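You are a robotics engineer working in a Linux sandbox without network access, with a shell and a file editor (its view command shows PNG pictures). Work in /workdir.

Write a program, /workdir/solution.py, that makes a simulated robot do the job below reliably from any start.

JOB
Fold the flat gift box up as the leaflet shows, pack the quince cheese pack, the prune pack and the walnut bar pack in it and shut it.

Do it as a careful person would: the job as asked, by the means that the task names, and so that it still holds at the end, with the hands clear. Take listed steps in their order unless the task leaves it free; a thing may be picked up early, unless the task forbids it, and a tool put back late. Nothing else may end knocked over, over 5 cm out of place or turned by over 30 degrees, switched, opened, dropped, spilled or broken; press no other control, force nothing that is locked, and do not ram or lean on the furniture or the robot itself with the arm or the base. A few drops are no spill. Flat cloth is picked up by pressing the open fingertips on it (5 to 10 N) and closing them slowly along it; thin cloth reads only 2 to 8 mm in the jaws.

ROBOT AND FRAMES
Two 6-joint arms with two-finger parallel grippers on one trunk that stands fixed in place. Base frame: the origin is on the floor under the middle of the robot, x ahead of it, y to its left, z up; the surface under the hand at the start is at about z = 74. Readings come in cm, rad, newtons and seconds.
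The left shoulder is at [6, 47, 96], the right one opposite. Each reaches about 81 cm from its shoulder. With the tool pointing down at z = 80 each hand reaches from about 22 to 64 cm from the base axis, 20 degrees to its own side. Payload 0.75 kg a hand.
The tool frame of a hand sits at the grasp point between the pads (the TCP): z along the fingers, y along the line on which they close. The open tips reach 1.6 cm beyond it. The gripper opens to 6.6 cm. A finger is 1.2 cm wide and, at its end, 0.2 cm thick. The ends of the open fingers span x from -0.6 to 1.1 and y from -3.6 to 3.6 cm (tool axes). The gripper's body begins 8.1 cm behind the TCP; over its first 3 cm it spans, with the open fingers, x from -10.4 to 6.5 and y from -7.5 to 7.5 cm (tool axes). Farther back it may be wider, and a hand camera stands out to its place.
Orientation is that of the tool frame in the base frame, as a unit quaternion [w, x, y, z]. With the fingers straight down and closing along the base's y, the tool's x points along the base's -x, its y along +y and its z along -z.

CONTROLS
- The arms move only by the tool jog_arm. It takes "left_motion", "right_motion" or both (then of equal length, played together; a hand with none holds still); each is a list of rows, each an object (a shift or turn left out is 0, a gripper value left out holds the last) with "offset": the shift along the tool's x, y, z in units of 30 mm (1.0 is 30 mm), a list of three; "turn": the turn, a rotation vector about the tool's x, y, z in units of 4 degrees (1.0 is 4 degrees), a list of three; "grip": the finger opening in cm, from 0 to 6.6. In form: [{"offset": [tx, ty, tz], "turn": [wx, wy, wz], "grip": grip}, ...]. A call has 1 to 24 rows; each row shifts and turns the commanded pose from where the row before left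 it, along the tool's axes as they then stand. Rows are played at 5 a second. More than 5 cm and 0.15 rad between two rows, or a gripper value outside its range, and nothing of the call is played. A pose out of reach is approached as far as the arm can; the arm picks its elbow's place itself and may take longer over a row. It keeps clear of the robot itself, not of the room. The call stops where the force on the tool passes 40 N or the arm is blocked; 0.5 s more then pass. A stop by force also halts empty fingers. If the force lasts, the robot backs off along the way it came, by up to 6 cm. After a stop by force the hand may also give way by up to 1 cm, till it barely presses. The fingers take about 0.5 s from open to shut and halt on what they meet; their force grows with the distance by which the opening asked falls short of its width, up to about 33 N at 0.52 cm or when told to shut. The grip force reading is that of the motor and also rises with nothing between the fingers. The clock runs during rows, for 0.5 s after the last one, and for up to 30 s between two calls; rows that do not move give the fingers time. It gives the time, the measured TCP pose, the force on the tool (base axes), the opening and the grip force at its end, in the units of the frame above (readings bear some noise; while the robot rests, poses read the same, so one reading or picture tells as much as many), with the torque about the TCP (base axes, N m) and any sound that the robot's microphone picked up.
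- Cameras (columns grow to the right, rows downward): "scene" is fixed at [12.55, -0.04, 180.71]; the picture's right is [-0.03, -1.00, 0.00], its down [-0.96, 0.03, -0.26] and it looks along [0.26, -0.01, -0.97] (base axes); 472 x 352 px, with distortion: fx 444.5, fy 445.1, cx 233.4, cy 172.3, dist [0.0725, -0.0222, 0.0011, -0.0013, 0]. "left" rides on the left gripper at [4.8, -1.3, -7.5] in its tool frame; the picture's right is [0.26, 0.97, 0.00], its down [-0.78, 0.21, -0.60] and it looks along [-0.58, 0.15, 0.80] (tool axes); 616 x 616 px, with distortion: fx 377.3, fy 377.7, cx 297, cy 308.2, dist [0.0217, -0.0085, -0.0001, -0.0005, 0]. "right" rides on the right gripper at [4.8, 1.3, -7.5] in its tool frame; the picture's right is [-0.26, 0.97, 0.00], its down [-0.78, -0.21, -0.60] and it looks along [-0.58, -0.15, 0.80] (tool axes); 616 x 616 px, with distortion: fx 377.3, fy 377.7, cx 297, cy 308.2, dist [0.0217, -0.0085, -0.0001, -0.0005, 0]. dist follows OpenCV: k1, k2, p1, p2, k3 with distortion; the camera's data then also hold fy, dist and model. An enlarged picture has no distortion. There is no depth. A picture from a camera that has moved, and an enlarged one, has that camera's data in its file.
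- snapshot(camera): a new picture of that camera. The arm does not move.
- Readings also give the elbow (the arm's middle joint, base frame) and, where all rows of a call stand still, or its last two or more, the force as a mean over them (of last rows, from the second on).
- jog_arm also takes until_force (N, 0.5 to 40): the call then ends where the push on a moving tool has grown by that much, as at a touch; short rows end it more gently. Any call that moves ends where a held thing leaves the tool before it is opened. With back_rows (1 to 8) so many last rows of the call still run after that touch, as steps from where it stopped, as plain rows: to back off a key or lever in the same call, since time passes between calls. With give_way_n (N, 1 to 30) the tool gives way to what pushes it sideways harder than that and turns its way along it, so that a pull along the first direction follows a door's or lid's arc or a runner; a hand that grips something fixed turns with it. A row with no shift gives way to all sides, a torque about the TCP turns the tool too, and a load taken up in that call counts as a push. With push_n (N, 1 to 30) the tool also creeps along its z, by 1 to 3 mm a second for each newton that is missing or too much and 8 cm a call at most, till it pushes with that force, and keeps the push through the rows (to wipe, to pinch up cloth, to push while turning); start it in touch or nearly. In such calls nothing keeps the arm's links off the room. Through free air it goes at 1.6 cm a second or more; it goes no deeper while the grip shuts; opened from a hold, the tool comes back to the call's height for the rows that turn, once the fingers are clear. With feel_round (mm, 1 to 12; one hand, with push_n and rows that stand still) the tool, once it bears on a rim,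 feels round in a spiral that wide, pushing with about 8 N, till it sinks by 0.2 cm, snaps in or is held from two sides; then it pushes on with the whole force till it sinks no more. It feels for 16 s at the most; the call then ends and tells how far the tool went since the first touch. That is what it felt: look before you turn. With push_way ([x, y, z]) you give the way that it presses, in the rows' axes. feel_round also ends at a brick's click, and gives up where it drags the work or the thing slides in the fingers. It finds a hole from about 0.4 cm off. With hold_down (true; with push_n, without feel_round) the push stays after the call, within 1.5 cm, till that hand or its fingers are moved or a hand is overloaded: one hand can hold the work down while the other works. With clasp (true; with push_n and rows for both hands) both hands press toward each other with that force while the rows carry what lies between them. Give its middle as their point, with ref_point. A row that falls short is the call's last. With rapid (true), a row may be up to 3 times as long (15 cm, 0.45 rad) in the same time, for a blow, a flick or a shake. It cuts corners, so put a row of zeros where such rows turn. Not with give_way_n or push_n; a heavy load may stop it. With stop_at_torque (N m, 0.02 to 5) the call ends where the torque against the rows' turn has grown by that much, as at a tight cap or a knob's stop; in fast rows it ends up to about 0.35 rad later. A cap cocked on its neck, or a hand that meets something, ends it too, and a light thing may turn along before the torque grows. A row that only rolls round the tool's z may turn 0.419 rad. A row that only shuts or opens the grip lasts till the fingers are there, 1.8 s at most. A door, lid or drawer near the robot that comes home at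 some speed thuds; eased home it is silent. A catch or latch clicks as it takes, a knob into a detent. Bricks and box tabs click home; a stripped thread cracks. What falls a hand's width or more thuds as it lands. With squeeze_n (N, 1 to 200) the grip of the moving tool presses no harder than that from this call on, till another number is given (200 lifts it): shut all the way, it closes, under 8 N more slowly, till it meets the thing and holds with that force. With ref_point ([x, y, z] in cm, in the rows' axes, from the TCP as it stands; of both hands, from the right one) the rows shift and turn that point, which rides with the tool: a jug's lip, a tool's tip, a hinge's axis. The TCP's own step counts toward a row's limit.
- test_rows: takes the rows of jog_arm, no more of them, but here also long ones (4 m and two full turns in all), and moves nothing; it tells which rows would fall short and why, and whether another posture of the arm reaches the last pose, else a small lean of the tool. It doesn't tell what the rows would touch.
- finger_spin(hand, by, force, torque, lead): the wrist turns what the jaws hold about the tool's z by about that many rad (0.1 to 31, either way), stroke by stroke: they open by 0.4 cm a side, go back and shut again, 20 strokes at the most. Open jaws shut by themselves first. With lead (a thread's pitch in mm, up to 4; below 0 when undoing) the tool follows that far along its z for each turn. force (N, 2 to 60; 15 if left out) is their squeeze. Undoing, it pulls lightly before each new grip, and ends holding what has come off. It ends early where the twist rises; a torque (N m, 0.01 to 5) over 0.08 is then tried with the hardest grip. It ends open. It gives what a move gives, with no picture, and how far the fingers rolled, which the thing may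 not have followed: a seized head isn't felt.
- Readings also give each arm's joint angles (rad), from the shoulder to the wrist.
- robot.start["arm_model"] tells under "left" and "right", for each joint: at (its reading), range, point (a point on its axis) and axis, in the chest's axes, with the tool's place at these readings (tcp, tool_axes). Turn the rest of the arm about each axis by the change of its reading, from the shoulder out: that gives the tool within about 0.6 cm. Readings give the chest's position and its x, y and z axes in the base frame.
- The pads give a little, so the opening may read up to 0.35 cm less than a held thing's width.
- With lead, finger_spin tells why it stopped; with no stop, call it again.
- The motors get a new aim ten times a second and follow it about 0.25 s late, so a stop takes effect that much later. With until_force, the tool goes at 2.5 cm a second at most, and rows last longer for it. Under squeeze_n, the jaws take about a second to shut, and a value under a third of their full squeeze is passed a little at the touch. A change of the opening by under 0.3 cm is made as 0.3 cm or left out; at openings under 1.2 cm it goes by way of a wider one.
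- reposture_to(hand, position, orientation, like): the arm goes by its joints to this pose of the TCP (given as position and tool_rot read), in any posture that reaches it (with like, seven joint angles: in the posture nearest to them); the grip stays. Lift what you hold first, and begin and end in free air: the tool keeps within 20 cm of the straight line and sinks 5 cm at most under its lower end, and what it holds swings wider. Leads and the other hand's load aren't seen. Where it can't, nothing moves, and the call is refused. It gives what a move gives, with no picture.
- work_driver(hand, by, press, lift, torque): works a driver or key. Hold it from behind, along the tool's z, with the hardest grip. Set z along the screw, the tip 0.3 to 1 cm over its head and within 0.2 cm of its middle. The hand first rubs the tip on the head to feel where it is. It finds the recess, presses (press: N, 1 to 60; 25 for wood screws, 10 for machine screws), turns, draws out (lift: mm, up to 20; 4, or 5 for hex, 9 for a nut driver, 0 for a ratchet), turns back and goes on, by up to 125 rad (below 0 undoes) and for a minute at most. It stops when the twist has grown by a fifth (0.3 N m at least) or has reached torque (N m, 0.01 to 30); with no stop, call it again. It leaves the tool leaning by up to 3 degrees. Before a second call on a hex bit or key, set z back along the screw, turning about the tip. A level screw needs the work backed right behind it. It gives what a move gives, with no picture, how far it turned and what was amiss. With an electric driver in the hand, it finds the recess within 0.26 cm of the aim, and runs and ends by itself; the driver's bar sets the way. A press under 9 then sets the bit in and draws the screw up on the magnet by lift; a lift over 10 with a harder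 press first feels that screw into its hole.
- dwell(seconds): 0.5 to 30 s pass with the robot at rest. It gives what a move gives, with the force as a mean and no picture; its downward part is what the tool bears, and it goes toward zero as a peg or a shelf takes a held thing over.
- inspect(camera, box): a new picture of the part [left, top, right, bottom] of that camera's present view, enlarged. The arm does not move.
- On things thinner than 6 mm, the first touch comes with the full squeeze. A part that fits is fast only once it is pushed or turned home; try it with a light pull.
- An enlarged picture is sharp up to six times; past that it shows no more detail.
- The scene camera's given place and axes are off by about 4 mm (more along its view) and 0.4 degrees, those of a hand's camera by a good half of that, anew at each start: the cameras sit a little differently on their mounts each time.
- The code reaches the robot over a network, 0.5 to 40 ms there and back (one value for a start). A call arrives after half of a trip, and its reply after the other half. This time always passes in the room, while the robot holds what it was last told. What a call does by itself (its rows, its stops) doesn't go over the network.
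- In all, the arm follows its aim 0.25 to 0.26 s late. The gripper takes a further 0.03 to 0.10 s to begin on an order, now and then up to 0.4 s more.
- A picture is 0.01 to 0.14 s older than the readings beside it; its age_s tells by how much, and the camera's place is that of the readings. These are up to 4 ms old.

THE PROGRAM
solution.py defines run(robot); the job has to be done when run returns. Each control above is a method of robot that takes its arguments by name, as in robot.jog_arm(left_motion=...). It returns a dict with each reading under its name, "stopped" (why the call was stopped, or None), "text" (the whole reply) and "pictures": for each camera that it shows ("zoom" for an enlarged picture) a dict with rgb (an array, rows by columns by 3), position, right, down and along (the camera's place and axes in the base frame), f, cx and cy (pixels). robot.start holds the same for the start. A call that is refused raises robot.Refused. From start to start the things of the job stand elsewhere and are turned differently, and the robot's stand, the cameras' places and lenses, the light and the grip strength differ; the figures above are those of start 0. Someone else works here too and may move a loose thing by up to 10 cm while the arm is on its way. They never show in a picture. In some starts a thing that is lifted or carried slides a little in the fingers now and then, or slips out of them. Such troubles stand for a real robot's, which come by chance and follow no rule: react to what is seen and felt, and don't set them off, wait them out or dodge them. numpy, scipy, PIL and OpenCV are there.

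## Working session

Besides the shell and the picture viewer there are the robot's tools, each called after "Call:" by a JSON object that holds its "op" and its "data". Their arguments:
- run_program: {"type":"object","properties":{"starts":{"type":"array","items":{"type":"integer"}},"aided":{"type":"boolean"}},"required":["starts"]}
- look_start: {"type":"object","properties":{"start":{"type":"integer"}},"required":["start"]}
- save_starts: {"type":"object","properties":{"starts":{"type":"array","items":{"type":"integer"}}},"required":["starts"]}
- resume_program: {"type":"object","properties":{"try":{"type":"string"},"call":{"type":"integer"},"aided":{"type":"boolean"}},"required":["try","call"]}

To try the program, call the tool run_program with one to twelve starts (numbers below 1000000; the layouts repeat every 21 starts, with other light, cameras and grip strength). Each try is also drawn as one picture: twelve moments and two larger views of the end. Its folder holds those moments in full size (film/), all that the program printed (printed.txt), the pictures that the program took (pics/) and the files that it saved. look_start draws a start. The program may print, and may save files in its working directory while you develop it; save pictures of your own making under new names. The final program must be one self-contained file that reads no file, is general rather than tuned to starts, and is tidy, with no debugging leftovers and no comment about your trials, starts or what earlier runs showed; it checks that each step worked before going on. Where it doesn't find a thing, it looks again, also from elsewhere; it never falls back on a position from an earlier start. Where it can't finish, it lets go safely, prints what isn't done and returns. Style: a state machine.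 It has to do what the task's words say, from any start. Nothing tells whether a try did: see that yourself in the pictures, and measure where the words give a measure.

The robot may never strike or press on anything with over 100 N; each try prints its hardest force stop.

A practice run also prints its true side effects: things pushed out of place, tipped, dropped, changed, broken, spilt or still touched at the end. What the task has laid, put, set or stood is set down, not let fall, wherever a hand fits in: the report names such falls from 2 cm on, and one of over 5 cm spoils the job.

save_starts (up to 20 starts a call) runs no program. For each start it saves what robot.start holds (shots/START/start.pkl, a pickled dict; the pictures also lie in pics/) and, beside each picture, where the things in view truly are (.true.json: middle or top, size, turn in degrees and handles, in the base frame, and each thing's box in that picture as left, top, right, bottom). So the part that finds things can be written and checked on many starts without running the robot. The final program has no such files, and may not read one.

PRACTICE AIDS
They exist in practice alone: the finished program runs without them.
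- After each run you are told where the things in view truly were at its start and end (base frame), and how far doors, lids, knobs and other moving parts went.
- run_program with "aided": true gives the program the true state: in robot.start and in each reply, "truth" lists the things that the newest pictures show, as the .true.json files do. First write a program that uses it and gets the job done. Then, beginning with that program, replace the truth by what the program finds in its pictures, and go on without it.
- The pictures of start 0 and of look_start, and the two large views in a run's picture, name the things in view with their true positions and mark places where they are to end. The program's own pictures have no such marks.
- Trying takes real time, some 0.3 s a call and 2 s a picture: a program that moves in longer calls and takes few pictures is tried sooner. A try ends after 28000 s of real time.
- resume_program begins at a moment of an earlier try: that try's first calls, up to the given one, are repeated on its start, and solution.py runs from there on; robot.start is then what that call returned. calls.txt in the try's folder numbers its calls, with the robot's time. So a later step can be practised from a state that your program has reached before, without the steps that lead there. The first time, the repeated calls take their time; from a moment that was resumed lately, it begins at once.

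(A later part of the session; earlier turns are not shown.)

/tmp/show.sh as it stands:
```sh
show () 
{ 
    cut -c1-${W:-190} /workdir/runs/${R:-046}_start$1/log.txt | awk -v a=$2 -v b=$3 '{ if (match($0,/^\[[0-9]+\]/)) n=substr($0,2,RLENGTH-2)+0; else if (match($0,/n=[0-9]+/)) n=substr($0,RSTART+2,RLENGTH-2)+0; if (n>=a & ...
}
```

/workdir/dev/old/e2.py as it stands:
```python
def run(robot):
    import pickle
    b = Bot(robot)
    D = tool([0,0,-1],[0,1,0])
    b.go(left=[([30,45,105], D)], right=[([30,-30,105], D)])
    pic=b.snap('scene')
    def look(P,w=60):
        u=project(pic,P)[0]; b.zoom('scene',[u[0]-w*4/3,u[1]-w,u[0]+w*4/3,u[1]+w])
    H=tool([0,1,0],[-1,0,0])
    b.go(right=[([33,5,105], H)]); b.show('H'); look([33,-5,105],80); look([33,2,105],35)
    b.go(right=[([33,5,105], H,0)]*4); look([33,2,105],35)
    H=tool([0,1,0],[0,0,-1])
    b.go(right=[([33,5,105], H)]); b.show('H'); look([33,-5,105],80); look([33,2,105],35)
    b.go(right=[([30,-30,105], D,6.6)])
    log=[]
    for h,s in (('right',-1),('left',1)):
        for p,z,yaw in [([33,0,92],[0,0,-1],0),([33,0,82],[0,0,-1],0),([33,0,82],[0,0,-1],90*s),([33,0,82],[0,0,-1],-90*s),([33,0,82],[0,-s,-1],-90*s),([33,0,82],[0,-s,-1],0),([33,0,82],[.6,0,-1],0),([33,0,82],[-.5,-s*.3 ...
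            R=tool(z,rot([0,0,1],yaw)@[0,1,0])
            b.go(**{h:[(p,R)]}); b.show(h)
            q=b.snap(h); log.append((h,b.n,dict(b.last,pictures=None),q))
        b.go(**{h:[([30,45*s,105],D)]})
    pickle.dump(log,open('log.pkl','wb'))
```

```bash
cd /workdir; cut -c1-170 runs/046_start10/log.txt | head -230
```

```text
== orient n=0 t=0 real=0
   find [44.5, -0.5, 0.31] 0.88
   room {'left': (30, 40, 102), 'right': (24, -45, 104)} [[65.0, -21.0], [59.0, 21.0]] 0.99 21.5
[4] look s 0.94 379 d=[-0.3,-0.4,-0.3]   box=43.8,-0.8,18
== calibrate n=4 t=4 real=11
[6] look l 0.93 135 d=[-0.4,-0.3,-0.3]   
[8] look l 0.98 97 d=[-0.5,-0.4,-0.4]   
[10] look l 0.96 96 d=[-0.5,-0.4,-0.3]   
[14] look r 0.82 155 d=[-0.3,-0.2,-0.4]   
[16] look r 0.88 92 d=[-0.1,-0.1,-0.2]   
[19] look r 0.85 161 d=[0.0,-0.0,-0.2]   
[22] look s 0.94 376 d=[-0.0,-0.0,-0.2]   
== clear n=22 t=52 real=93
[23] pack quince s 0.71 d=[-0.0,0.1,1.0]  
[24] pack quince s 1.00 d=[0.1,0.1,0.3]  
[25] pack prune s 0.94 d=[0.1,0.4,-0.5]  
[26] pack prune s 1.00 d=[0.0,0.3,-0.2]  
[27] pack walnut s 0.94 d=[0.0,0.4,0.4]  
[28] pack walnut s 1.00 d=[-0.1,0.3,0.2]  
   pack quince 1.2 ((0, 8, 1), 0)
[30] pack quince r 1.00 d=[0.0,-0.1,0.3]  
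[33] grasp r:[-23.6,-14.2,0.7] e=[-0.3,0.2,-0.2] F=[-2,-1,4] g=4.58  
[36] down r:[-22.7,-22.5,0.4] e=[-0.0,-0.2,-0.1] F=[0,-1,10] g=4.44  
[39] pack quince r 1.00 d=[-0.0,-0.0,-0.3]  
== sides n=40 t=72 real=152
   choose left -0.3 (0, 10, -1) [4.0, -2.0, 0.6, 0.0, 0.7, -0.7]
   place [40.0, 4.0, 0.0] 1.7
[43] look r 0.83 30 d=[-0.0,-0.0,-0.1]   
[45] bear 7 sent -2 idle 4 r:[0.2,-2.8,0.9] e=[0.2,0.2,0.5] F=[-1,-3,4] g=4.97  
[46] bear 7 sent 4 idle 4 r:[0.1,-2.9,0.5] e=[0.1,0.1,0.0] F=[0,0,7] g=4.97  
[47] bear 7 sent 7 idle 4 r:[0.1,-2.9,0.5] e=[0.1,0.1,0.0] F=[4,3,12] g=4.97  
[49] look l 0.96 85 d=[-0.0,-0.1,-0.2]   
[51] bear 7 sent -2 idle 4 l:[0.1,21.7,0.7] e=[0.1,-0.3,0.2] F=[1,0,4] g=5.0  box=43.7,-0.8,18
[52] bear 7 sent 4 idle 4 l:[0.0,21.9,0.3] e=[0.0,-0.1,-0.1] F=[2,0,10] g=5.0  
[53] wiped l:[4.9,27.1,0.3] e=[0.3,0.4,-0.1] F=[-9,0,9] g=5.0 r:[-2.9,3.0,0.4] e=[0.1,0.0,-0.0] F=[0,-12,14] g=5.04  box=40.8,3.3,5
[54] dragged l:[4.9,27.1,0.3] e=[0.3,0.4,-0.2] F=[-6,4,12] g=5.0 r:[-2.9,3.0,0.5] e=[0.1,0.0,-0.0] F=[10,4,12] g=5.04  
[60] look s 0.94 379 d=[0.1,-0.2,-0.4]   box=40.7,3.3,5
   choose left 1.3 (-3, 4, -1) [4.0, -5.0, 0.6, -0.2, 0.7, -0.7]
[63] look r 0.88 111 d=[0.1,-0.2,-0.4]   
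[65] bear 13 sent 4 idle 5 r:[4.1,-5.0,0.9] e=[0.1,-0.0,0.2] F=[-9,-9,14] g=5.0  box=40.7,3.4,5
[66] bear 13 sent 8 idle 5 r:[4.1,-5.0,0.9] e=[0.1,-0.0,0.2] F=[-10,-10,22] g=5.0  
[68] look l 0.92 80 d=[0.0,-0.2,-0.5]   
[70] look l 0.95 83 d=[0.0,-0.2,-0.5]   
[71] down l:[-14.5,-2.6,-0.3] e=[-0.0,0.4,-0.3] F=[0,-1,7] g=6.61  
[73] in l:[-13.7,-2.5,-0.3] e=[0.1,0.5,-0.3] F=[-18,16,7] g=6.61  box=40.8,3.4,5
[74] up l:[-8.2,-1.3,3.7] e=[3.0,1.7,-0.7] F=[-2,2,-2] g=6.61 near=5 box=40.6,3.3,5
[76] look l 0.74 60 d=[-0.1,-0.2,0.0] WRONG {near: 20/5}  
[77] beside l:[-14.4,-3.1,0.5] e=[-0.0,-0.0,0.2] F=[-2,3,3] g=6.61  
[79] over l:[-4.0,-2.0,1.4] e=[1.0,1.1,-1.0] F=[-8,13,2] g=3.57  
[80] held l:[-3.9,-2.0,1.4] e=[1.1,1.1,-1.1] F=[-3,4,3] g=3.57  box=40.6,3.4,5
[86] look s 0.93 376 d=[0.0,-0.1,0.1] WRONG {near_fe: -6/0, near_be: -6/0}  box=40.7,3.5,5
SETBACK sides 86 the fold "near" has sprung back
[89] look s 0.95 383 d=[0.0,-0.1,0.1] WRONG {near_fe: -4/0, near_be: -4/0}  
== sides n=89 t=173 real=369
   choose left 1.3 (-6, 10, -1) [4.0, -8.0, 0.6, -0.1, 0.7, -0.7]
[92] look r 0.88 110 d=[0.1,-0.1,0.2] WRONG {near_fe: -4/0, near_be: -4/0}  
[94] bear 13 sent 4 idle 5 r:[3.7,-8.0,0.9] e=[-0.3,0.0,0.2] F=[-10,-9,14] g=4.97  box=40.7,3.6,5
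[95] bear 13 sent 8 idle 5 r:[3.7,-8.0,0.9] e=[-0.3,0.0,0.2] F=[-2,-3,20] g=5.0  
[97] look l 0.83 70 d=[0.1,-0.2,0.0] WRONG {near_be: -4/0}  
[99] look l 0.96 67 d=[0.0,-0.1,-0.0] WRONG {near_be: -4/0}  
[100] down l:[-14.5,-5.6,-0.2] e=[-0.0,0.4,-0.3] F=[-2,4,7] g=6.58  
[102] in l:[-13.6,-5.5,-0.2] e=[0.1,0.5,-0.3] F=[-19,15,7] g=6.61  
[103] up l:[-10.6,-5.5,3.8] e=[0.6,0.5,-0.7] F=[-9,2,-1] g=6.61 near=68 box=40.8,3.5,6
[105] look l* 0.79 67 d=[-0.0,-0.1,0.1] WRONG {near_be: -4/0} near=36 box=40.9,3.6,5
[106] beside l:[-14.3,-6.2,0.3] e=[0.0,0.0,-0.0] F=[-2,6,3] g=6.58  
[108] over l:[-5.7,-6.4,2.5] e=[-0.7,-0.0,-0.0] F=[-11,10,12] g=3.67 near_be=-7 near_fe=-7 near=139 box=41.0,3.7,5
[109] held l:[-5.5,-6.4,2.3] e=[-0.5,-0.1,-0.2] F=[-7,5,10] g=3.67 near_be=-19 near_fe=-19 near=143 box=41.1,3.7,5
[115] look s 0.93 422 d=[0.1,-0.1,-0.0] WRONG {near: 81/85} near_be=-7 near_fe?=-7 near?=85 box=41.2,3.8,5
== sides n=115 t=233 real=483
   choose left -0.0 (6, 10, -1) [-4.0, 4.0, 0.5, 0.0, 0.6, -0.8]
   place [32.0, 8.0, 0.09] 0.9
[118] look r 0.85 42 d=[0.1,-0.1,0.0] WRONG {near: 81/85}  
[120] bear 7 sent -2 idle 4 r:[-0.1,-2.7,0.9] e=[-0.1,0.3,0.5] F=[-4,-6,3] g=4.97  
[121] bear 7 sent 4 idle 4 r:[-0.1,-2.8,0.5] e=[-0.1,0.2,0.0] F=[4,7,10] g=4.97  
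[123] look l 0.85 36 d=[0.0,-0.0,0.1] WRONG {near: 81/85}  
[125] bear 7 sent -2 idle 3 l:[-0.1,22.0,0.5] e=[-0.1,0.0,0.1] F=[-2,2,3] g=5.0  
[126] bear 7 sent 4 idle 3 l:[-0.1,22.0,0.3] e=[-0.1,0.0,-0.1] F=[3,-1,10] g=5.0  
[127] wiped l:[-9.2,27.8,0.4] e=[-0.3,0.7,-0.1] F=[7,-4,4] g=5.0 r:[-10.0,2.5,0.5] e=[-1.1,0.5,0.0] F=[9,8,2] g=5.0 near=84 box=33.5,7.5,5
[128] dragged l:[-9.1,27.8,0.4] e=[-0.3,0.6,-0.1] F=[-6,11,24] g=4.9 r:[-10.0,2.6,0.5] e=[-1.2,0.5,-0.0] F=[-4,-8,10] g=4.97  
[134] look s 0.81 373 d=[0.1,-0.2,-0.1] WRONG {near: 81/84}  box=33.6,7.6,5
   choose left 0.9 (-3, 10, -1) [-2.0, -5.0, 0.6, 0.0, 0.7, -0.7]
[136] look r 0.80 88 d=[0.1,-0.2,0.0] WRONG {near: 81/84}  
[138] bear 13 sent 4 idle 6 r:[-2.1,-5.0,0.9] e=[-0.1,-0.1,0.2] F=[-5,-9,16] g=4.97  box=33.7,7.7,5
[139] bear 13 sent 7 idle 6 r:[-2.1,-5.0,0.9] e=[-0.1,-0.0,0.2] F=[-5,-9,18] g=5.0  box=33.7,7.8,5
[141] look l* 0.58 63 d=[0.1,-0.4,0.0] WRONG {near: 81/84}  
[143] look l* 0.31 25 d=[0.1,-0.4,0.0] WRONG {near: 81/84}  
[144] down l:[14.2,-2.9,-0.2] e=[-0.2,0.1,-0.3] F=[5,-2,8] g=6.58  
[146] in l:[13.5,-2.2,-0.2] e=[-0.2,0.8,-0.3] F=[17,-5,-2] g=6.61  box=33.5,8.0,6
[147] up l:[11.4,-1.5,3.6] e=[0.2,1.5,-0.9] F=[20,-7,1] g=6.61 far=48 box=32.9,8.2,9
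[149] look l* 0.50 46 d=[0.1,-0.4,0.1] WRONG {far: 23/19, near: 81/84} far=19 box=32.8,8.2,9
[150] beside l:[14.3,-3.1,0.4] e=[-0.1,0.1,0.1] F=[-3,3,2] g=6.61  
[152] over l:[5.6,-3.0,2.6] e=[0.6,0.4,0.1] F=[14,-8,3] g=3.71 far_be=-4 far_fe=-4 far=137 box=32.5,8.3,10
[153] held l:[5.4,-2.9,2.5] e=[0.4,0.5,0.0] F=[11,-4,2] g=3.71 far_be=-9 far_fe=-9 far=139 box=32.4,8.3,11
[158] look s 0.70 329 d=[0.2,-0.2,0.4] WRONG {near: 81/84} far_be=-1 far_fe?=-1 far=82 box=32.4,8.3,10
== sides n=158 t=325 real=660
== ears n=158 t=325 real=660
   choose right -4.4 None 
   place [34.0, 4.0, 0.0] 1.8
[161] look r* 0.56 38 d=[0.2,-0.2,0.4] WRONG {near: 81/84}  
[163] bear 7 sent -2 idle 4 r:[0.0,-2.8,1.1] e=[0.1,0.2,0.6] F=[-1,-4,3] g=4.97  
[164] bear 7 sent 4 idle 4 r:[-0.1,-3.0,0.5] e=[-0.1,-0.0,0.0] F=[-2,-7,8] g=4.97  
[165] bear 7 sent 6 idle 4 r:[-0.1,-3.0,0.5] e=[-0.1,-0.0,0.0] F=[2,1,13] g=4.97  
[167] look l 0.90 33 d=[0.1,-0.1,0.6] WRONG {near: 81/84}  
[169] bear 7 sent -2 idle 3 l:[0.0,22.0,0.4] e=[-0.1,0.0,-0.1] F=[1,0,5] g=5.0  
[170] bear 7 sent 3 idle 3 l:[0.0,22.0,0.4] e=[-0.1,0.0,-0.1] F=[0,1,8] g=5.0  
[171] wiped l:[5.0,16.6,0.5] e=[0.3,-0.8,0.1] F=[-6,5,3] g=5.0 r:[0.1,-8.0,0.5] e=[-0.1,-0.7,0.0] F=[3,13,8] g=5.04  box=33.3,4.8,9
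[172] dragged l:[5.0,17.1,0.8] e=[0.3,-0.2,0.4] F=[4,-6,-4] g=5.0 r:[0.1,-8.0,0.5] e=[-0.1,-0.7,-0.0] F=[-9,-14,23] g=4.97  
[177] look s 0.74 345 d=[0.2,-0.2,0.1] WRONG {near: 81/84}  box=33.4,5.2,9
   choose right 0.3 (1,) [-0.0, 5.0, 0.4, 0.4, -0.2, -0.9]
[179] look r 0.63 40 d=[0.2,-0.2,0.1] WRONG {near: 81/84}  
[181] bear 7 sent -2 idle 3 r:[-0.3,-2.8,0.9] e=[-0.3,0.2,0.4] F=[-5,-10,3] g=4.97  
[182] bear 7 sent 4 idle 3 r:[-0.3,-2.8,0.5] e=[-0.3,0.2,0.0] F=[0,0,8] g=4.97  
[184] look l 0.87 32 d=[0.2,-0.1,0.2] WRONG {near: 81/84}  
[186] bear 7 sent -2 idle 4 l:[-0.1,22.0,0.6] e=[-0.1,0.0,0.2] F=[1,0,3] g=5.0  
[187] bear 7 sent 4 idle 4 l:[-0.2,22.2,0.4] e=[-0.2,0.1,-0.1] F=[1,1,6] g=5.0  
[188] bear 7 sent 8 idle 4 l:[-0.2,22.2,0.4] e=[-0.2,0.2,-0.1] F=[0,2,11] g=5.0  
[189] wiped l:[3.4,20.4,0.3] e=[-0.3,-0.2,-0.1] F=[-13,4,16] g=5.0 r:[-0.3,-4.6,0.4] e=[-0.1,-0.5,-0.0] F=[6,12,3] g=4.97  box=34.2,3.8,2
[190] dragged l:[3.8,20.4,0.4] e=[0.0,-0.2,-0.1] F=[-10,1,14] g=4.97 r:[-0.2,-4.6,0.4] e=[0.0,-0.5,-0.0] F=[-6,-12,14] g=4.97  box=34.3,3.9,1
[195] look s 0.82 383 d=[0.2,-0.1,0.1] WRONG {near: 81/84}  box=34.4,4.1,1
   choose right 1.3 (1,) [0.0, 5.0, 0.4, 0.4, -0.2, -0.9]
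[197] look l 0.79 42 d=[0.2,-0.1,0.1] WRONG {near: 81/84}  
[199] bear 9 sent 0 idle 3 l:[-0.2,5.4,0.5] e=[-0.2,0.4,-0.1] F=[-4,7,7] g=5.0  
[200] bear 9 sent 5 idle 3 l:[-0.1,5.3,0.4] e=[-0.1,0.3,-0.1] F=[0,1,12] g=5.0  box=34.5,4.0,1
[203] look r 0.82 90 d=[0.3,0.0,0.3] WRONG {near: 81/84}  
[205] shut r:[8.8,-12.1,3.2] e=[-0.4,0.3,0.1] F=[-7,-6,7] g=0.21 far=87 
[207] ear r:[6.9,-6.2,3.2] e=[0.0,-0.5,0.1] F=[-14,-18,4] g=0.17 far_fe=150 far=88 box=34.4,3.9,0
[215] look s 0.84 408 d=[0.2,-0.1,-0.2] WRONG {near: 81/84} far_fe?=89 far?=82 box=34.4,3.9,1
== ears n=215 t=439 real=873
   choose left 1.3 (-1,) [-3.0, -1.0, 0.4, -0.0, 0.4, -0.9]
[217] look r 0.95 74 d=[0.3,-0.1,-0.1]   
[219] bear 9 sent 0 idle 4 r:[-3.2,-1.0,0.7] e=[-0.2,-0.0,0.2] F=[-5,-6,5] g=5.0  
[220] bear 9 sent 6 idle 4 r:[-3.1,-1.0,0.7] e=[-0.1,-0.0,0.1] F=[-2,-2,10] g=4.97  
[221] bear 9 sent 8 idle 4 r:[-3.1,-1.0,0.7] e=[-0.1,-0.0,0.1] F=[-2,-3,15] g=4.97  
[223] look l 0.87 61 d=[0.4,-0.0,-0.1]   
[225] shut l:[8.6,12.5,2.9] e=[-0.5,0.1,-0.2] F=[-8,6,5] g=0.17 far=88 
[227] ear l:[6.3,5.6,2.9] e=[-0.6,-0.1,-0.2] F=[-8,6,0] g=0.17 far_be=148 box=34.3,4.0,1
[234] look s 0.79 389 d=[0.2,-0.1,0.3]  far_be=88 far?=83 box=34.4,4.0,1
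== ears n=234 t=490 real=972
   choose right -0.0 (1,) [2.5, 4.0, 0.5, -0.2, -0.5, -0.8]
   place [38.0, 10.0, -0.17] 1.2
[236] look r 0.68 60 d=[0.2,-0.1,0.3]   
[238] bear 7 sent -2 idle 4 r:[0.0,-3.3,0.8] e=[0.0,-0.3,0.3] F=[-5,-10,4] g=5.0  
[239] bear 7 sent 4 idle 4 r:[-0.0,-3.3,0.5] e=[-0.0,-0.3,0.1] F=[1,-2,11] g=5.0  
[241] look l 0.78 32 d=[0.2,-0.1,0.4]   
[243] bear 7 sent -2 idle 4 l:[-0.2,21.9,0.6] e=[-0.2,-0.1,0.1] F=[1,0,4] g=5.0  
[244] bear 7 sent 4 idle 4 l:[-0.3,22.0,0.4] e=[-0.3,-0.0,-0.1] F=[-1,1,10] g=5.0  
[245] wiped l:[7.9,28.0,0.4] e=[0.0,0.4,-0.0] F=[-9,1,9] g=5.0 r:[3.2,3.3,0.5] e=[0.2,0.3,0.1] F=[-7,-17,6] g=5.0 far=82 box=38.5,9.5,-7
[246] dragged l:[8.0,28.1,0.4] e=[0.1,0.5,-0.0] F=[-6,5,9] g=5.0 r:[3.1,3.2,0.6] e=[0.1,0.2,0.1] F=[9,16,-4] g=5.0  box=38.5,9.6,-7
[252] look s 0.83 402 d=[0.2,-0.1,-0.0]   box=38.5,9.5,-7
   choose right 0.3 (-1,) [-0.0, 3.0, 0.4, 0.1, -0.4, -0.9]
[255] look r 0.74 74 d=[0.3,-0.1,0.0]   
[257] bear 7 sent -2 idle 4 r:[-0.2,-2.9,0.9] e=[-0.2,0.1,0.5] F=[-8,-13,5] g=5.0  
[258] bear 7 sent 4 idle 4 r:[-0.2,-2.9,0.5] e=[-0.2,0.1,0.1] F=[4,6,10] g=5.0  
[260] look l 0.90 38 d=[0.2,0.0,0.0]   
[262] bear 7 sent -2 idle 5 l:[-0.2,22.3,0.4] e=[-0.2,0.3,-0.0] F=[-3,2,5] g=5.0  
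[263] bear 7 sent 4 idle 5 l:[-0.1,22.2,0.4] e=[-0.1,0.2,-0.0] F=[1,-1,11] g=4.97  
[264] wiped l:[-0.0,22.3,0.4] e=[-0.4,-0.2,-0.1] F=[-2,-4,14] g=4.97 r:[-0.9,-2.6,0.5] e=[-0.0,-0.0,0.1] F=[4,-2,8] g=5.04  box=38.4,9.7,-8
[265] dragged l:[0.1,22.4,0.4] e=[-0.2,-0.0,-0.1] F=[-12,0,16] g=4.97 r:[-1.1,-2.5,0.5] e=[-0.2,0.1,0.1] F=[4,-3,5] g=5.04  box=38.4,9.8,-8
[271] look s 0.83 402 d=[0.2,-0.1,0.4]   box=38.3,9.8,-9
   choose right 0.7 (-1,) [0.0, 3.0, 0.4, -0.1, -0.4, -0.9]
[273] look l 0.76 45 d=[0.3,-0.0,0.4]   
[275] bear 9 sent 0 idle 3 l:[-0.2,3.2,0.5] e=[-0.2,0.2,-0.0] F=[-7,6,8] g=4.97  box=38.4,9.8,-9
[276] bear 9 sent 4 idle 3 l:[-0.1,3.1,0.5] e=[-0.1,0.1,-0.1] F=[-2,2,12] g=5.0  
[278] look r* 0.58 74 d=[0.1,-0.1,0.4]   
[280] shut r:[-9.3,-12.5,3.0] e=[0.4,-0.2,0.0] F=[2,-1,5] g=0.21 near=88 
[282] ear r:[-6.8,-5.7,3.1] e=[0.1,-0.0,0.0] F=[-7,-16,1] g=0.21 near_fe=149 box=38.4,9.6,-8
[290] look s 0.88 417 d=[0.1,-0.0,-0.3]  near_fe?=88 near=85 
== ears n=290 t=608 real=1199
   choose left 0.5 (-1,) [-0.0, -5.0, 0.6, -0.4, 0.6, -0.7]
   place [38.0, 4.0, 0.0] 0.5
[293] look r* 0.45 58 d=[0.2,0.0,-0.3]   
[295] bear 9 sent 0 idle 5 r:[-0.2,-4.9,1.0] e=[-0.2,0.1,0.3] F=[-9,-11,6] g=5.0  box=38.4,9.7,-8
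[296] bear 9 sent 6 idle 5 r:[-0.2,-4.9,1.0] e=[-0.2,0.1,0.2] F=[-6,-6,15] g=5.0  
[298] look l* 0.53 35 d=[0.1,-0.0,-0.2]   
[300] shut l:[-9.1,12.4,3.0] e=[0.0,0.0,-0.1] F=[1,-1,4] g=0.21 near_be=-6 near=88 box=38.4,9.8,-8
[302] ear l:[-6.9,5.7,3.0] e=[-0.1,-0.1,-0.1] F=[4,-7,-4] g=0.17 near_be=150 near=89 
[310] look s 0.90 437 d=[0.2,-0.0,-0.0]  near_be=89 near=85 far_fe?=87 box=38.3,9.8,-8
== ears n=310 t=660 real=1294
== front_up n=310 t=660 real=1294
   choose right 1.0 (-1,) [0.0, 5.0, 0.3, 0.2, -0.2, -1.0]
[312] look l 0.88 50 d=[0.2,-0.1,0.0]   
[314] bear 13 sent 4 idle 4 l:[-0.4,5.3,0.3] e=[-0.4,0.3,-0.1] F=[1,0,11] g=5.0  
[315] bear 13 sent 10 idle 4 l:[-0.4,5.3,0.3] e=[-0.4,0.3,-0.1] F=[2,-2,18] g=5.0  
[317] look r 0.85 53 d=[0.2,-0.0,0.0]   
[319] look r 0.90 45 d=[0.2,0.0,-0.1]   
[320] down r:[-0.2,-20.7,0.1] e=[-0.2,-0.3,0.1] F=[-6,-9,16] g=6.61  
[322] in r:[-0.0,-19.8,0.1] e=[-0.0,-0.1,0.1] F=[-11,-20,10] g=6.61  
[323] up r:[0.2,-16.6,4.7] e=[0.2,0.4,0.4] F=[-8,-15,13] g=6.61 inner=62 top=8 box=38.5,9.8,-8
[325] look r 0.88 63 d=[0.1,0.1,0.4]  inner=28 top=0 
[326] under r:[-0.1,-15.8,3.2] e=[-0.1,-0.3,-0.2] F=[-1,-2,-6] g=3.01 front=5 inner=36 top=4 
[328] shut r:[-0.0,-16.3,2.8] e=[-0.0,0.3,0.2] F=[8,11,0] g=0.17 front=8 inner=39 top=6 box=38.4,9.8,-8
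[329] front up r:[-0.2,-9.5,8.3] e=[-0.2,-0.6,-0.6] F=[-13,-22,-2] g=0.17 front=88 inner=9 near_fe=89 far_fe=89 top=-3 box=38.3,9.6,-9
[335] look s 0.89 432 d=[0.2,-0.1,0.7] WRONG {top: 4/0, inner: 17/22} front?=48 inner?=22 top?=0 box=38.3,9.7,-9
== front_top n=335 t=710 real=1393
   choose right -8.4 None 
   place [35.0, 4.0, 0.0] 1.1
[338] look r 0.71 69 d=[0.2,-0.1,0.7] WRONG {top: 4/0, inner: 17/22}  
[340] bear 7 sent -2 idle 3 r:[-0.2,-3.0,1.1] e=[-0.2,0.0,0.6] F=[-4,-9,4] g=5.0  
[341] bear 7 sent 4 idle 3 r:[-0.3,-3.1,0.5] e=[-0.3,-0.1,0.1] F=[-6,-11,9] g=4.97  
[343] look l 0.90 38 d=[0.2,-0.0,0.7] WRONG {top: 4/0, inner: 17/22}  
[345] bear 7 sent -2 idle 3 l:[-0.1,21.8,0.6] e=[-0.1,-0.2,0.2] F=[0,-1,4] g=5.0  
[346] bear 7 sent 4 idle 3 l:[-0.2,21.9,0.4] e=[-0.2,-0.1,-0.1] F=[0,0,12] g=4.97  
[347] wiped l:[-6.3,15.2,0.4] e=[-0.5,-0.5,-0.0] F=[5,-2,1] g=5.0 r:[-2.6,-9.7,0.5] e=[-0.5,-0.6,0.0] F=[5,11,6] g=5.0 front=46 near_fe=88 box=35.2,4.7,-3
[348] dragged l:[-6.3,15.2,0.4] e=[-0.4,-0.4,-0.0] F=[-8,5,6] g=5.0 r:[-2.5,-9.6,0.5] e=[-0.4,-0.5,0.0] F=[-10,-12,21] g=4.93  box=35.3,4.8,-3
[353] look s 0.80 387 d=[0.2,0.0,0.4] WRONG {top: 5/0, inner: 18/22}  box=35.5,5.0,-3
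   choose right 0.8 (1,) [-0.0, 5.0, 0.4, 0.4, -0.1, -0.9]
[355] look l 0.82 54 d=[0.2,-0.0,0.5] WRONG {top: 5/0, inner: 18/22}  
[357] bear 12 sent 3 idle 5 l:[-0.2,5.1,0.5] e=[-0.2,0.1,-0.1] F=[2,-1,8] g=5.0  
[358] bear 12 sent 9 idle 5 l:[-0.2,5.2,0.5] e=[-0.2,0.2,-0.1] F=[-2,2,17] g=5.0  
[360] look r* 0.51 29 d=[0.2,-0.0,0.5] WRONG {top: 5/0, inner: 18/22}  
[362] look r* 0.46 14 d=[0.2,-0.0,0.5] WRONG {top: 5/0, inner: 18/22}  
[365] shut r:[-0.1,-12.6,3.9] e=[-0.1,-0.0,-0.1] F=[-4,-6,2] g=0.24 front=47 inner=16 top=4 
[366] top r:[0.0,-13.1,3.6] e=[0.0,0.3,0.5] F=[-5,-7,6] g=0.28 front=41 inner=22 top=26 
[367] top r:[0.1,-13.7,2.7] e=[0.1,0.2,0.7] F=[-8,-13,10] g=0.32 front=27 inner=28 top=72 
[370] look r* 0.59 29 d=[0.1,-0.1,0.6] WRONG {top: 46/42} front=38 inner=19 top=42 
== front_roll n=370 t=770 real=1502
   choose right 0.8 (1,) [0.0, 5.0, 0.4, 0.4, -0.1, -0.9]
   place [35.0, 4.0, 0.0] 1.1
[374] bend r:[0.1,-7.0,2.3] e=[0.1,-0.8,-0.4] F=[-5,-7,6] g=4.48 front=89 inner=65 near_fe=90 near=89 far_fe=90 far=89 top=91 
[375] low r:[-0.1,-7.5,0.9] e=[-0.1,0.1,0.3] F=[-7,-11,5] g=3.43 front=88 inner=62 top=87 
  STOP 376 stopped in row 8 (right hand): the held thing left the tool; the commanded pose is now the measured one
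[378] squeeze 89.9/72.7/107.5 r:[0.1,-8.7,1.8] e=[0.1,0.1,0.0] F=[10,16,-5] g=0.88 back=3 front=90 inner=108 near=88 far=88 top=73 box=35.7,4.9,-2 tilt 3
[379] pushed 6 89.8/73.9/106.4 24.0 r:[0.0,-8.8,1.1] e=[0.0,-0.0,0.2] F=[-4,-6,7] g=0.84 back=0 inner=106 top=74 box=35.6,4.9,-3
[381] squeeze 89.8/74.8/105.5 r:[0.3,-8.6,2.6] e=[0.3,0.2,0.8] F=[-2,-1,-1] g=0.84 near=89 far=89 top=75 box=35.7,5.1,-2
  SOUND 382 click, click
[382] pushed 10 89.6/82.1/98.3 7.5 r:[0.2,-8.7,0.9] e=[0.2,0.1,-0.0] F=[4,7,11] g=0.91 inner=98 top=82 box=35.7,5.0,-2
[383] rolled 89.5/81.1/98.0 r:[0.2,-8.5,8.4] e=[0.2,0.3,0.9] F=[0,1,-5] g=3.04 top=81 
[385] look r 0.74 114 d=[0.2,0.0,-0.4]   
[391] seat 90.5/84.7/94.5 r:[0.0,-8.5,5.4] e=[0.0,-0.0,-0.1] F=[2,5,19] g=6.58 inner=94 far_fe=91 top=85 
[396] look s 0.81 378 d=[0.1,-0.0,0.7]  far_fe?=90 box=35.8,5.0,-3
```

```bash
cd /workdir; . /tmp/show.sh; for k in 1 5 6 7 8 11 12 16 18 10; do echo "--- $k"; grep -h "\] ear \|choose" runs/046_start$k/log.txt | grep -B1 "\] ear " | grep -v "^--" | cut -c1-150 | paste - - | sed 's/choose//; s/  */ /g' | cut -c1-210; done
```

```text
--- 1
 right 1.3 (1,) [0.0, 5.0, 0.6, 0.1, -0.7, -0.7]	[160] ear r:[-7.0,-6.0,3.1] e=[-0.1,-0.3,-0.0] F=[-7,-10,4] g=0.2 near_fe=148 near=91 
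 left 0.4 (-1,) [2.5, -4.0, 0.5, -0.2, 0.5, -0.8]	[179] ear l:[-4.4,7.1,3.2] e=[2.4,1.3,0.1] F=[-1,15,1] g=0.2 near_be=134 near=89 far=80 box=41.0,5.1,-1
 right 1.0 (1,) [-0.0, 5.0, 0.4, 0.4, -0.2, -0.9]	[214] ear r:[6.7,-5.9,3.1] e=[-0.2,-0.2,0.0] F=[-16,-19,3] g=0.2 near_be=79 far_fe=149 far=88 
 left 1.3 (-1,) [-3.0, -1.0, 0.4, 0.4, 0.0, -0.9]	[232] ear l:[6.9,6.3,3.1] e=[0.0,0.6,0.0] F=[-10,12,4] g=0.16 far_be=151 box=34.9,4.5,2
--- 5
 right 1.3 (1,) [0.0, 5.0, 0.6, 0.1, -0.7, -0.7]	[135] ear r:[-6.8,-6.2,3.1] e=[0.1,-0.5,-0.0] F=[-2,-5,4] g=0.18 near_fe=149 near=91 
 left 0.4 (-1,) [2.5, -4.0, 0.5, -0.2, 0.5, -0.8]	[153] ear l:[-4.0,7.4,2.9] e=[2.8,1.6,-0.2] F=[0,20,0] g=0.18 near_be=134 near=89 far=80 box=41.3,5.9,-2
 right 0.9 (1,) [-0.0, 5.0, 0.4, 0.4, -0.2, -0.9]	[188] ear r:[6.7,-6.0,3.0] e=[-0.2,-0.3,-0.1] F=[-14,-18,3] g=0.18 far_fe=151 far=89 
 left 1.3 (-1,) [-3.0, -1.0, 0.4, 0.4, 0.0, -0.9]	[207] ear l:[6.9,6.3,2.9] e=[0.0,0.6,-0.2] F=[-12,14,4] g=0.18 far_be=149 far=89 box=35.6,4.9,3
--- 6
 right 1.0 (1,) [0.0, 5.0, 0.4, 0.4, -0.2, -0.9]	[192] ear r:[7.2,-6.3,3.3] e=[0.3,-0.6,0.2] F=[-15,-22,6] g=0.18 far_fe=151 far=90 box=33.8,3.9,6
 left 1.3 (-1,) [-0.0, -5.0, 0.4, 0.4, 0.2, -0.9]	[211] ear l:[6.7,5.8,2.9] e=[-0.2,0.0,-0.2] F=[-10,11,2] g=0.18 near_fe=-12 far_be=150 far=89 
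 right 0.4 (1,) [-0.0, 3.0, 0.6, -0.3, -0.7, -0.7]	[261] ear r:[-6.4,-6.4,3.0] e=[0.5,-0.7,-0.1] F=[-7,-15,4] g=0.18 near_fe=145 near=91 box=37.2,9.2,3
 left 0.5 (-1,) [3.0, -1.0, 0.6, 0.1, 0.7, -0.7]	[279] ear l:[-3.8,7.8,2.9] e=[3.1,2.0,-0.2] F=[1,18,2] g=0.18 near_be=128 near=90 box=38.1,9.6,-6
--- 7
 right 1.1 (1,) [0.0, 5.0, 0.6, 0.0, -0.7, -0.7]	[160] ear r:[-6.7,-5.6,3.1] e=[0.1,0.1,-0.0] F=[4,8,1] g=0.22 near_fe=150 
 left 0.5 (-1,) [2.5, -4.0, 0.5, -0.2, 0.6, -0.8]	[180] ear l:[-4.4,7.0,3.0] e=[2.5,1.3,-0.1] F=[-4,20,1] g=0.24 near_be=135 box=39.2,4.9,2
 right 1.3 (1,) [-0.0, 5.0, 0.4, 0.4, -0.2, -0.9]	[219] ear r:[6.8,-5.6,3.2] e=[-0.1,0.1,0.1] F=[-11,-15,2] g=0.22 far_fe=149 far=89 
 left 1.3 (-1,) [-3.0, -1.0, 0.4, 0.4, 0.0, -0.9]	[239] ear l:[6.7,5.9,2.9] e=[-0.2,0.2,-0.2] F=[-10,10,3] g=0.22 far_be=149 far=88 box=34.4,4.5,4
--- 8
 right 1.3 (1,) [0.0, 5.0, 0.4, 0.4, -0.2, -0.9]	[177] ear r:[7.1,-6.6,3.1] e=[0.2,-0.8,0.0] F=[-15,-19,3] g=0.18 far_fe=150 far=89 box=34.6,3.8,3
 left 1.3 (-1,) [-0.0, -5.0, 0.4, 0.4, 0.2, -0.9]	[195] ear l:[6.4,5.5,3.1] e=[-0.4,-0.3,-0.0] F=[-8,6,1] g=0.22 far_be=148 far=88 
 right 0.4 (1,) [2.5, 4.0, 0.5, -0.1, -0.6, -0.8]	[247] ear r:[-3.7,-7.3,3.2] e=[3.2,-1.6,0.1] F=[-6,-23,1] g=0.22 near_fe=132 near=88 far=78 box=39.1,9.7,8
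 left 0.5 (-1,) [3.0, -1.0, 0.6, 0.1, 0.7, -0.7]	[265] ear l:[-4.1,7.6,3.0] e=[2.8,1.9,-0.1] F=[1,17,0] g=0.22 near_be=129 near_fe=78 near=88 box=39.3,10.0,-5
--- 11
 right 1.3 (1,) [0.0, 5.0, 0.6, 0.1, -0.7, -0.7]	[191] ear r:[-6.7,-6.1,3.1] e=[0.1,-0.3,-0.0] F=[-6,-10,4] g=0.17 near_fe=147 near=90 box=41.2,5.3,3
 left 0.4 (-1,) [2.5, -4.0, 0.5, 0.1, 0.6, -0.8]	[209] ear l:[-4.1,7.9,3.0] e=[2.8,2.1,-0.1] F=[6,10,-2] g=0.21 near_be=130 near_fe=77 near=89 box=42.1,5.8,-7
 right 0.8 (1,) [0.0, 5.0, 0.4, 0.4, -0.2, -0.9]	[245] ear r:[7.0,-6.2,3.3] e=[0.2,-0.5,0.2] F=[-17,-21,5] g=0.17 far_fe=151 far=89 box=35.4,4.4,1
 left 1.3 (-1,) [-3.0, -1.0, 0.4, 0.4, 0.0, -0.9]	[263] ear l:[6.8,6.0,3.2] e=[-0.0,0.2,0.1] F=[-10,11,5] g=0.17 far_be=150 far=89 box=35.4,4.6,1
--- 12
 right 1.3 (1,) [-0.0, 5.0, 0.4, 0.4, -0.2, -0.9]	[158] ear r:[7.1,-6.4,3.0] e=[0.2,-0.7,-0.1] F=[-15,-20,2] g=0.2 far_fe=150 far=89 box=34.7,3.4,0
 left 1.3 (-1,) [-0.0, -5.0, 0.4, 0.4, 0.2, -0.9]	[176] ear l:[6.8,6.0,3.2] e=[-0.0,0.3,0.1] F=[-7,8,3] g=0.2 far_be=150 far=89 box=34.7,3.6,0
 right 0.4 (1,) [2.5, 4.0, 0.5, -0.1, -0.6, -0.8]	[226] ear r:[-2.8,-7.3,3.4] e=[4.0,-1.6,0.3] F=[4,-10,1] g=0.25 near_fe=132 near=85 box=38.5,9.1,7
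 left 0.6 (-1,) [3.0, -1.0, 0.6, 0.0, 0.7, -0.7]	[244] ear l:[-4.4,7.5,3.2] e=[2.5,1.8,0.1] F=[7,12,2] g=0.23 near_be=131 near=88 far=82 box=38.2,9.2,-6
--- 16
 right 1.3 (1,) [-0.0, 5.0, 0.4, 0.4, -0.2, -0.9]	[164] ear r:[7.1,-6.2,3.1] e=[0.2,-0.5,0.0] F=[-16,-21,5] g=0.18 far_fe=150 far=88 
 left 1.3 (-1,) [0.0, -5.0, 0.4, 0.4, 0.2, -0.9]	[182] ear l:[6.6,5.7,3.0] e=[-0.2,-0.0,-0.1] F=[-10,10,2] g=0.18 far_be=149 far=89 
 right 0.9 (-1,) [2.5, 4.0, 0.4, -0.0, -0.4, -0.9]	[234] ear r:[-7.0,-6.1,3.2] e=[-0.2,-0.3,0.1] F=[-12,-26,6] g=0.18 near_fe=151 near=92 far=83 
 left 0.6 (-1,) [-0.0, -5.0, 0.6, -0.4, 0.6, -0.7]	[252] ear l:[-6.9,5.8,3.0] e=[-0.0,0.0,-0.1] F=[7,-7,-4] g=0.18 near_be=150 near=89 
--- 18
 right 1.2 (1,) [-0.0, 5.0, 0.4, 0.4, -0.2, -0.9]	[162] ear r:[6.8,-6.2,3.0] e=[-0.1,-0.5,-0.1] F=[-11,-16,3] g=0.2 far_fe=150 far=89 box=34.3,4.0,1
 left 1.3 (-1,) [0.0, -5.0, 0.4, 0.4, 0.2, -0.9]	[181] ear l:[6.8,5.7,3.1] e=[-0.1,-0.0,-0.0] F=[-9,10,4] g=0.2 far_be=150 far=89 box=34.3,4.2,1
 right 0.6 (-1,) [-0.0, 3.0, 0.4, 0.2, -0.4, -0.9]	[219] ear r:[-6.9,-5.8,3.1] e=[-0.1,-0.0,-0.0] F=[-1,-2,1] g=0.2 near_fe=149 near=88 box=37.7,9.5,-8
 left 0.4 (-1,) [0.0, -5.0, 0.6, -0.4, 0.6, -0.7]	[237] ear l:[-6.9,5.5,3.0] e=[-0.0,-0.2,-0.1] F=[7,-10,-2] g=0.2 near_be=150 near_fe=87 near=88 box=37.7,9.6,-8
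--- 10
 right 1.3 (1,) [0.0, 5.0, 0.4, 0.4, -0.2, -0.9]	[207] ear r:[6.9,-6.2,3.2] e=[0.0,-0.5,0.1] F=[-14,-18,4] g=0.17 far_fe=150 far=88 box=34.4,3.9,0
 left 1.3 (-1,) [-3.0, -1.0, 0.4, -0.0, 0.4, -0.9]	[227] ear l:[6.3,5.6,2.9] e=[-0.6,-0.1,-0.2] F=[-8,6,0] g=0.17 far_be=148 box=34.3,4.0,1
 right 0.7 (-1,) [0.0, 3.0, 0.4, -0.1, -0.4, -0.9]	[282] ear r:[-6.8,-5.7,3.1] e=[0.1,-0.0,0.0] F=[-7,-16,1] g=0.21 near_fe=149 box=38.4,9.6,-8
 left 0.5 (-1,) [-0.0, -5.0, 0.6, -0.4, 0.6, -0.7]	[302] ear l:[-6.9,5.7,3.0] e=[-0.1,-0.1,-0.1] F=[4,-7,-4] g=0.17 near_be=150 near=89 
```

```bash
cd /workdir; cat dev/e2.py; for k in 4 7 9 11; do echo "--- $k"; grep -h "TRIAL\|\] up\|\] more" runs/047_start$k/log.txt | cut -c1-150; done | head -90
```

```text
class Exp(Dbg):
    def trial(self, h, edge, names, tag, lean, flip, tilt, push, down=-3, lift=3.5, top=14, fine=False, grow=0):
        g = OTHER[h]
        def aim(*args, **kw):
            return self.edge_aim(edge, lean, flip, tilt, *args, **kw)
        try:
            self.travel(h, aim(0, out=0.9, high=3))
            self.look([h])
            self.go({h: [aim(0, out=0.7, high=0.5), aim(0, lift=down, out=0.7)]})
            for part in (0.55, 1):
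                a = aim(0, push * part, down)
                self.go({h: [a], g: [self.braced(h, a.force)]})
            e0, f0 = self.miss(h) @ self.est.box().R, self.last[h + '_force']
            if fine: self.show('in', h); self.call('snapshot', camera=h)
            angles = [a for a in 60 * np.linspace(0, 1, 24) ** 1.5 if a <= top]
            way = [aim(a, push + grow * min(1, a / 5), lift * min(1, a * edge[2] / 110)) for a in angles]
            if fine:
                for a, w in zip(angles, way):
                    self.play({h: [w], g: [self.braced(h, w.force)]})
                    self.show(f'  {a:.1f} {self.fine(names)}', h)
            else:
                self.play({h: way, g: [self.braced(h, a.force) for a in way]})
            log(f'T {tag} lean {lean} flip {flip} tilt {tilt} push {push}+{grow} down {down}: {self.fine(names)} e0={f1(e0)} F0={f1(f0,0)} e={f1(self.miss(h) @ self.est.box().R)} F={f1(self.last[h+"_force"],0)}'.replace(', ', ','), self.boxs())
            self.go({h: [aim(top / 2, out=0.3), aim(5, out=1.2), aim(0, out=1.2, high=3)], g: [self.holding[g]]})
            self.est.loosen(0.3, 1)
        except Setback as s:
            log('T', tag, lean, flip, tilt, 'SETBACK', str(s)[:60])
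            self.go({g: [self.holding[g]], h: [self.aim[h].moved(UP * 3)]})
def run(robot):
    b = Exp(robot)
    b.orient(); b.calibrate(); b.clear()
    b.drag(34, 7, 0); b.drag(34, 7, 0)
    for name, h, edge, names, spots, base, top in (('far', 'left', (np.array([8.65, 0, 0]), X, 5.07, Y), ('far',), [(-4, -2)], (10, -1, 5), 14), ('front', 'right', (np.array([0, -14.93, 0]), -Y, 4.79, X), ('front', 'top', 'inner'), [(0, 5)], (0, -1, 25), 20)):
        _, _, press = b.choose(h, [()], lambda: [b.edge_aim(edge, *base, 0)], lambda: spots, least=-5)
        b.hold(OTHER[h], press, 13)
        lean, flip, tilt = base
        T = lambda *a, **k: b.trial(h, edge, names, name, *a, top=top, **k)
        T(lean, flip, tilt, 8.5, fine=True)
        T(lean, flip, tilt, 8.5)
        T(lean, flip, tilt, 5)
        T(lean, flip, tilt, 8.5, down=0)
        T(lean, flip, tilt, 5, grow=5)
        T(lean, flip, tilt, 8.5, down=-7)
        for o in ([(4, -1, 0), (10, -1, -5), (0, -1, 0), (20, -1, 10)] if name == 'far' else [(0, -1, 5), (0, -1, 15), (0, -1, 35), (10, -1, 15)]):
            T(*o, 8.5)
        b.survey()
    log('END')
--- 4
--- 7
--- 9
--- 11
```

```bash
cd /workdir; . /tmp/show.sh; show 16 340 386; echo; show 10 396 420; echo; show 18 325 350
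```

```text
[344] look s 0.77 403 d=[-0.4,0.0,-0.5] WRONG {far_be: 89/77}  
== back_up n=344 t=691 real=1298
   choose left 1.3 (15, -1) 
[346] look r 0.63 66 d=[-0.5,-0.0,-0.5] WRONG {far_be: 89/77}  
[350] clamp r:[0.1,-8.8,1.9] e=[0.1,0.1,0.1] F=[-1,-2,7] g=0.83 inner=95 top=86 box=36.8,5.1,-2
[351] tipped r:[0.1,-9.6,2.0] e=[0.1,-0.1,0.1] F=[6,10,-7] g=0.83 back=-2 box=36.8,4.5,-2 tilt 20
[354] look l* 0.65 112 d=[-0.6,0.5,-1.0] WRONG {far_be: 89/77} lid=-1 box=36.8,4.4,-2 tilt 20
[356] shut l:[0.3,30.7,13.4] e=[0.3,-0.5,0.3] F=[-6,-2,4] g=0.18 flap=-1 
[357] level l:[0.2,29.4,13.7] e=[0.2,-0.0,0.4] F=[6,4,-6] g=0.18 r:[0.3,-8.7,2.4] e=[0.1,0.1,0.6] F=[-6,-12,3] g=0.83 inner=94 lid=19 flap=-3 box=36.9,5.1,-2 tilt 2
[358] flap l:[0.2,8.5,24.8] e=[0.2,1.1,0.1] F=[-6,14,-10] g=0.18 inner=93 lid=79 flap=-12 top=87 box=36.8,5.8,-2 tilt 11
[364] look s 0.88 440 d=[-0.5,0.1,-0.5] WRONG {far_be: 89/84, top: 83/78, inner: 95/101} back=7 inner?=101 lid=31 flap=0 far_be=84 top=78 box=36.9,5.4,-2
SETBACK back_up 364 the fold "back" has sprung back
[367] look s 0.89 444 d=[-0.5,0.2,-0.4] WRONG {far_be: 89/84, top: 83/78, inner: 95/101, back: 10/7, lid: 28/31}  
== back_up n=367 t=743 real=1387
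   choose left 1.3 (15, -1) 
[369] look r 0.60 62 d=[-0.5,0.1,-0.5] WRONG {far_be: 89/84, top: 83/78, inner: 95/101, lid: 28/31}  
[371] clamp r:[0.0,-8.9,1.7] e=[0.0,-0.1,-0.1] F=[-2,-2,7] g=0.83 inner=102 box=36.9,5.5,-2
[372] tipped r:[0.0,-9.8,1.8] e=[0.0,-0.3,-0.1] F=[5,8,-1] g=0.83  box=36.8,4.7,-2 tilt 19
[374] look l 0.74 137 d=[-0.5,0.7,-0.4] WRONG {far_be: 89/84, top: 83/78, inner: 95/102}  
[376] shut l:[-0.1,22.7,24.7] e=[-0.1,-0.2,-0.2] F=[1,0,4] g=0.18  box=36.8,4.6,-2 tilt 19
[377] level l:[-0.0,22.7,19.5] e=[-0.0,0.1,-0.1] F=[1,2,2] g=0.18 r:[0.1,-9.0,1.7] e=[0.0,-0.2,-0.1] F=[-6,-12,5] g=0.83 lid=43 flap=-1 box=36.9,5.4,-2 tilt 1
[378] flap l:[-0.1,7.8,24.8] e=[-0.1,0.4,-0.4] F=[-7,12,-5] g=0.18 inner=99 lid=53 flap=-8 top=81 box=36.8,5.6,-2 tilt 6
[384] look s 0.91 448 d=[-0.5,0.0,-0.5] WRONG {top: 83/78, inner: 95/101} back=15 inner?=101 lid=28 flap=-1 far_be=86 top=78 box=36.7,5.6,-2
SETBACK back_up 384 the fold "back" has sprung back

[396] look s 0.81 378 d=[0.1,-0.0,0.7]  far_fe?=90 box=35.8,5.0,-3
== back_up n=396 t=817 real=1594
   choose left 1.3 (15, -1) 
[398] look r* 0.53 56 d=[0.1,-0.0,0.7]   
[402] clamp r:[0.2,-8.8,2.0] e=[0.2,0.1,0.3] F=[-6,-9,7] g=0.84 inner=95 box=35.8,5.1,-3
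[403] tipped r:[0.0,-9.4,2.0] e=[0.0,0.0,0.2] F=[7,10,-7] g=0.84 back=-2 box=35.6,4.6,-2 tilt 19
[405] look l* 0.41 66 d=[0.3,0.5,-0.2]  lid=-1 box=35.6,4.5,-2 tilt 19
[407] shut l:[0.0,30.9,13.0] e=[0.0,-0.3,-0.1] F=[-1,0,4] g=0.17 flap=-2 
[408] level l:[0.0,29.4,13.5] e=[0.0,-0.0,0.2] F=[6,4,-6] g=0.17 r:[0.3,-8.8,2.3] e=[0.3,0.0,0.5] F=[-5,-11,2] g=0.84 lid=13 flap=-3 box=35.8,5.1,-2 tilt 2
[409] flap l:[0.0,7.7,25.1] e=[0.0,0.2,0.4] F=[-6,10,-6] g=0.17 lid=10 flap=-2 box=35.7,5.3,-2 tilt 3
[415] look s 0.83 384 d=[0.2,-0.0,0.8]  back=33 inner?=96 lid=-1 flap=-1 top?=83 box=35.7,5.3,-3
== wings_in n=415 t=864 real=1681
   choose left 1.3 (-20, 1) 
[417] look r* 0.56 57 d=[0.2,-0.0,0.8]   

[327] look r 0.80 40 d=[0.5,-0.2,0.5]  front=35 inner=13 top=47 
== front_roll n=327 t=695 real=1353
   choose right 0.9 (1,) [0.0, 5.0, 0.4, 0.4, -0.2, -0.9]
[331] bend r:[0.2,-5.7,4.2] e=[0.2,0.5,1.5] F=[-6,-4,18] g=4.46 front=91 inner=41 near_fe=96 near=89 far_fe=103 far=92 top=74 
[332] low r:[0.1,-7.5,0.9] e=[0.1,0.1,0.3] F=[-7,-10,5] g=3.37 front=89 inner=54 near_fe=90 near=90 far_fe=90 far=90 top=97 box=35.0,4.4,0
  STOP 333 stopped in row 8 (right hand): the held thing left the tool; the commanded pose is now the measured one
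[335] squeeze 89.9/71.7/108.4 r:[0.1,-8.4,2.4] e=[0.1,0.4,0.6] F=[7,11,-2] g=0.82 front=90 inner=108 near_be=88 near=88 far=88 top=72 box=34.8,4.7,0
  SOUND 336 click, click
[336] pushed 6 89.6/81.0/99.4 5.7 r:[0.1,-8.4,1.5] e=[0.1,0.4,0.6] F=[1,2,9] g=0.92 inner=99 near=89 far=89 top=81 
[337] rolled 89.5/80.6/98.5 r:[0.1,-8.4,8.4] e=[0.1,0.4,0.9] F=[1,2,-5] g=3.04 inner=98 
[339] look r 0.66 101 d=[0.5,-0.1,0.3]   
[345] seat 89.7/85.5/93.7 r:[0.1,-8.6,5.4] e=[0.1,-0.1,-0.1] F=[-4,-4,17] g=6.57 inner=94 top=86 box=34.8,4.8,0
[350] look s 0.93 323 d=[0.4,-0.0,0.3]  front=89 
== back_up n=350 t=738 real=1427
   choose left 1.3 (15, -1) 
```

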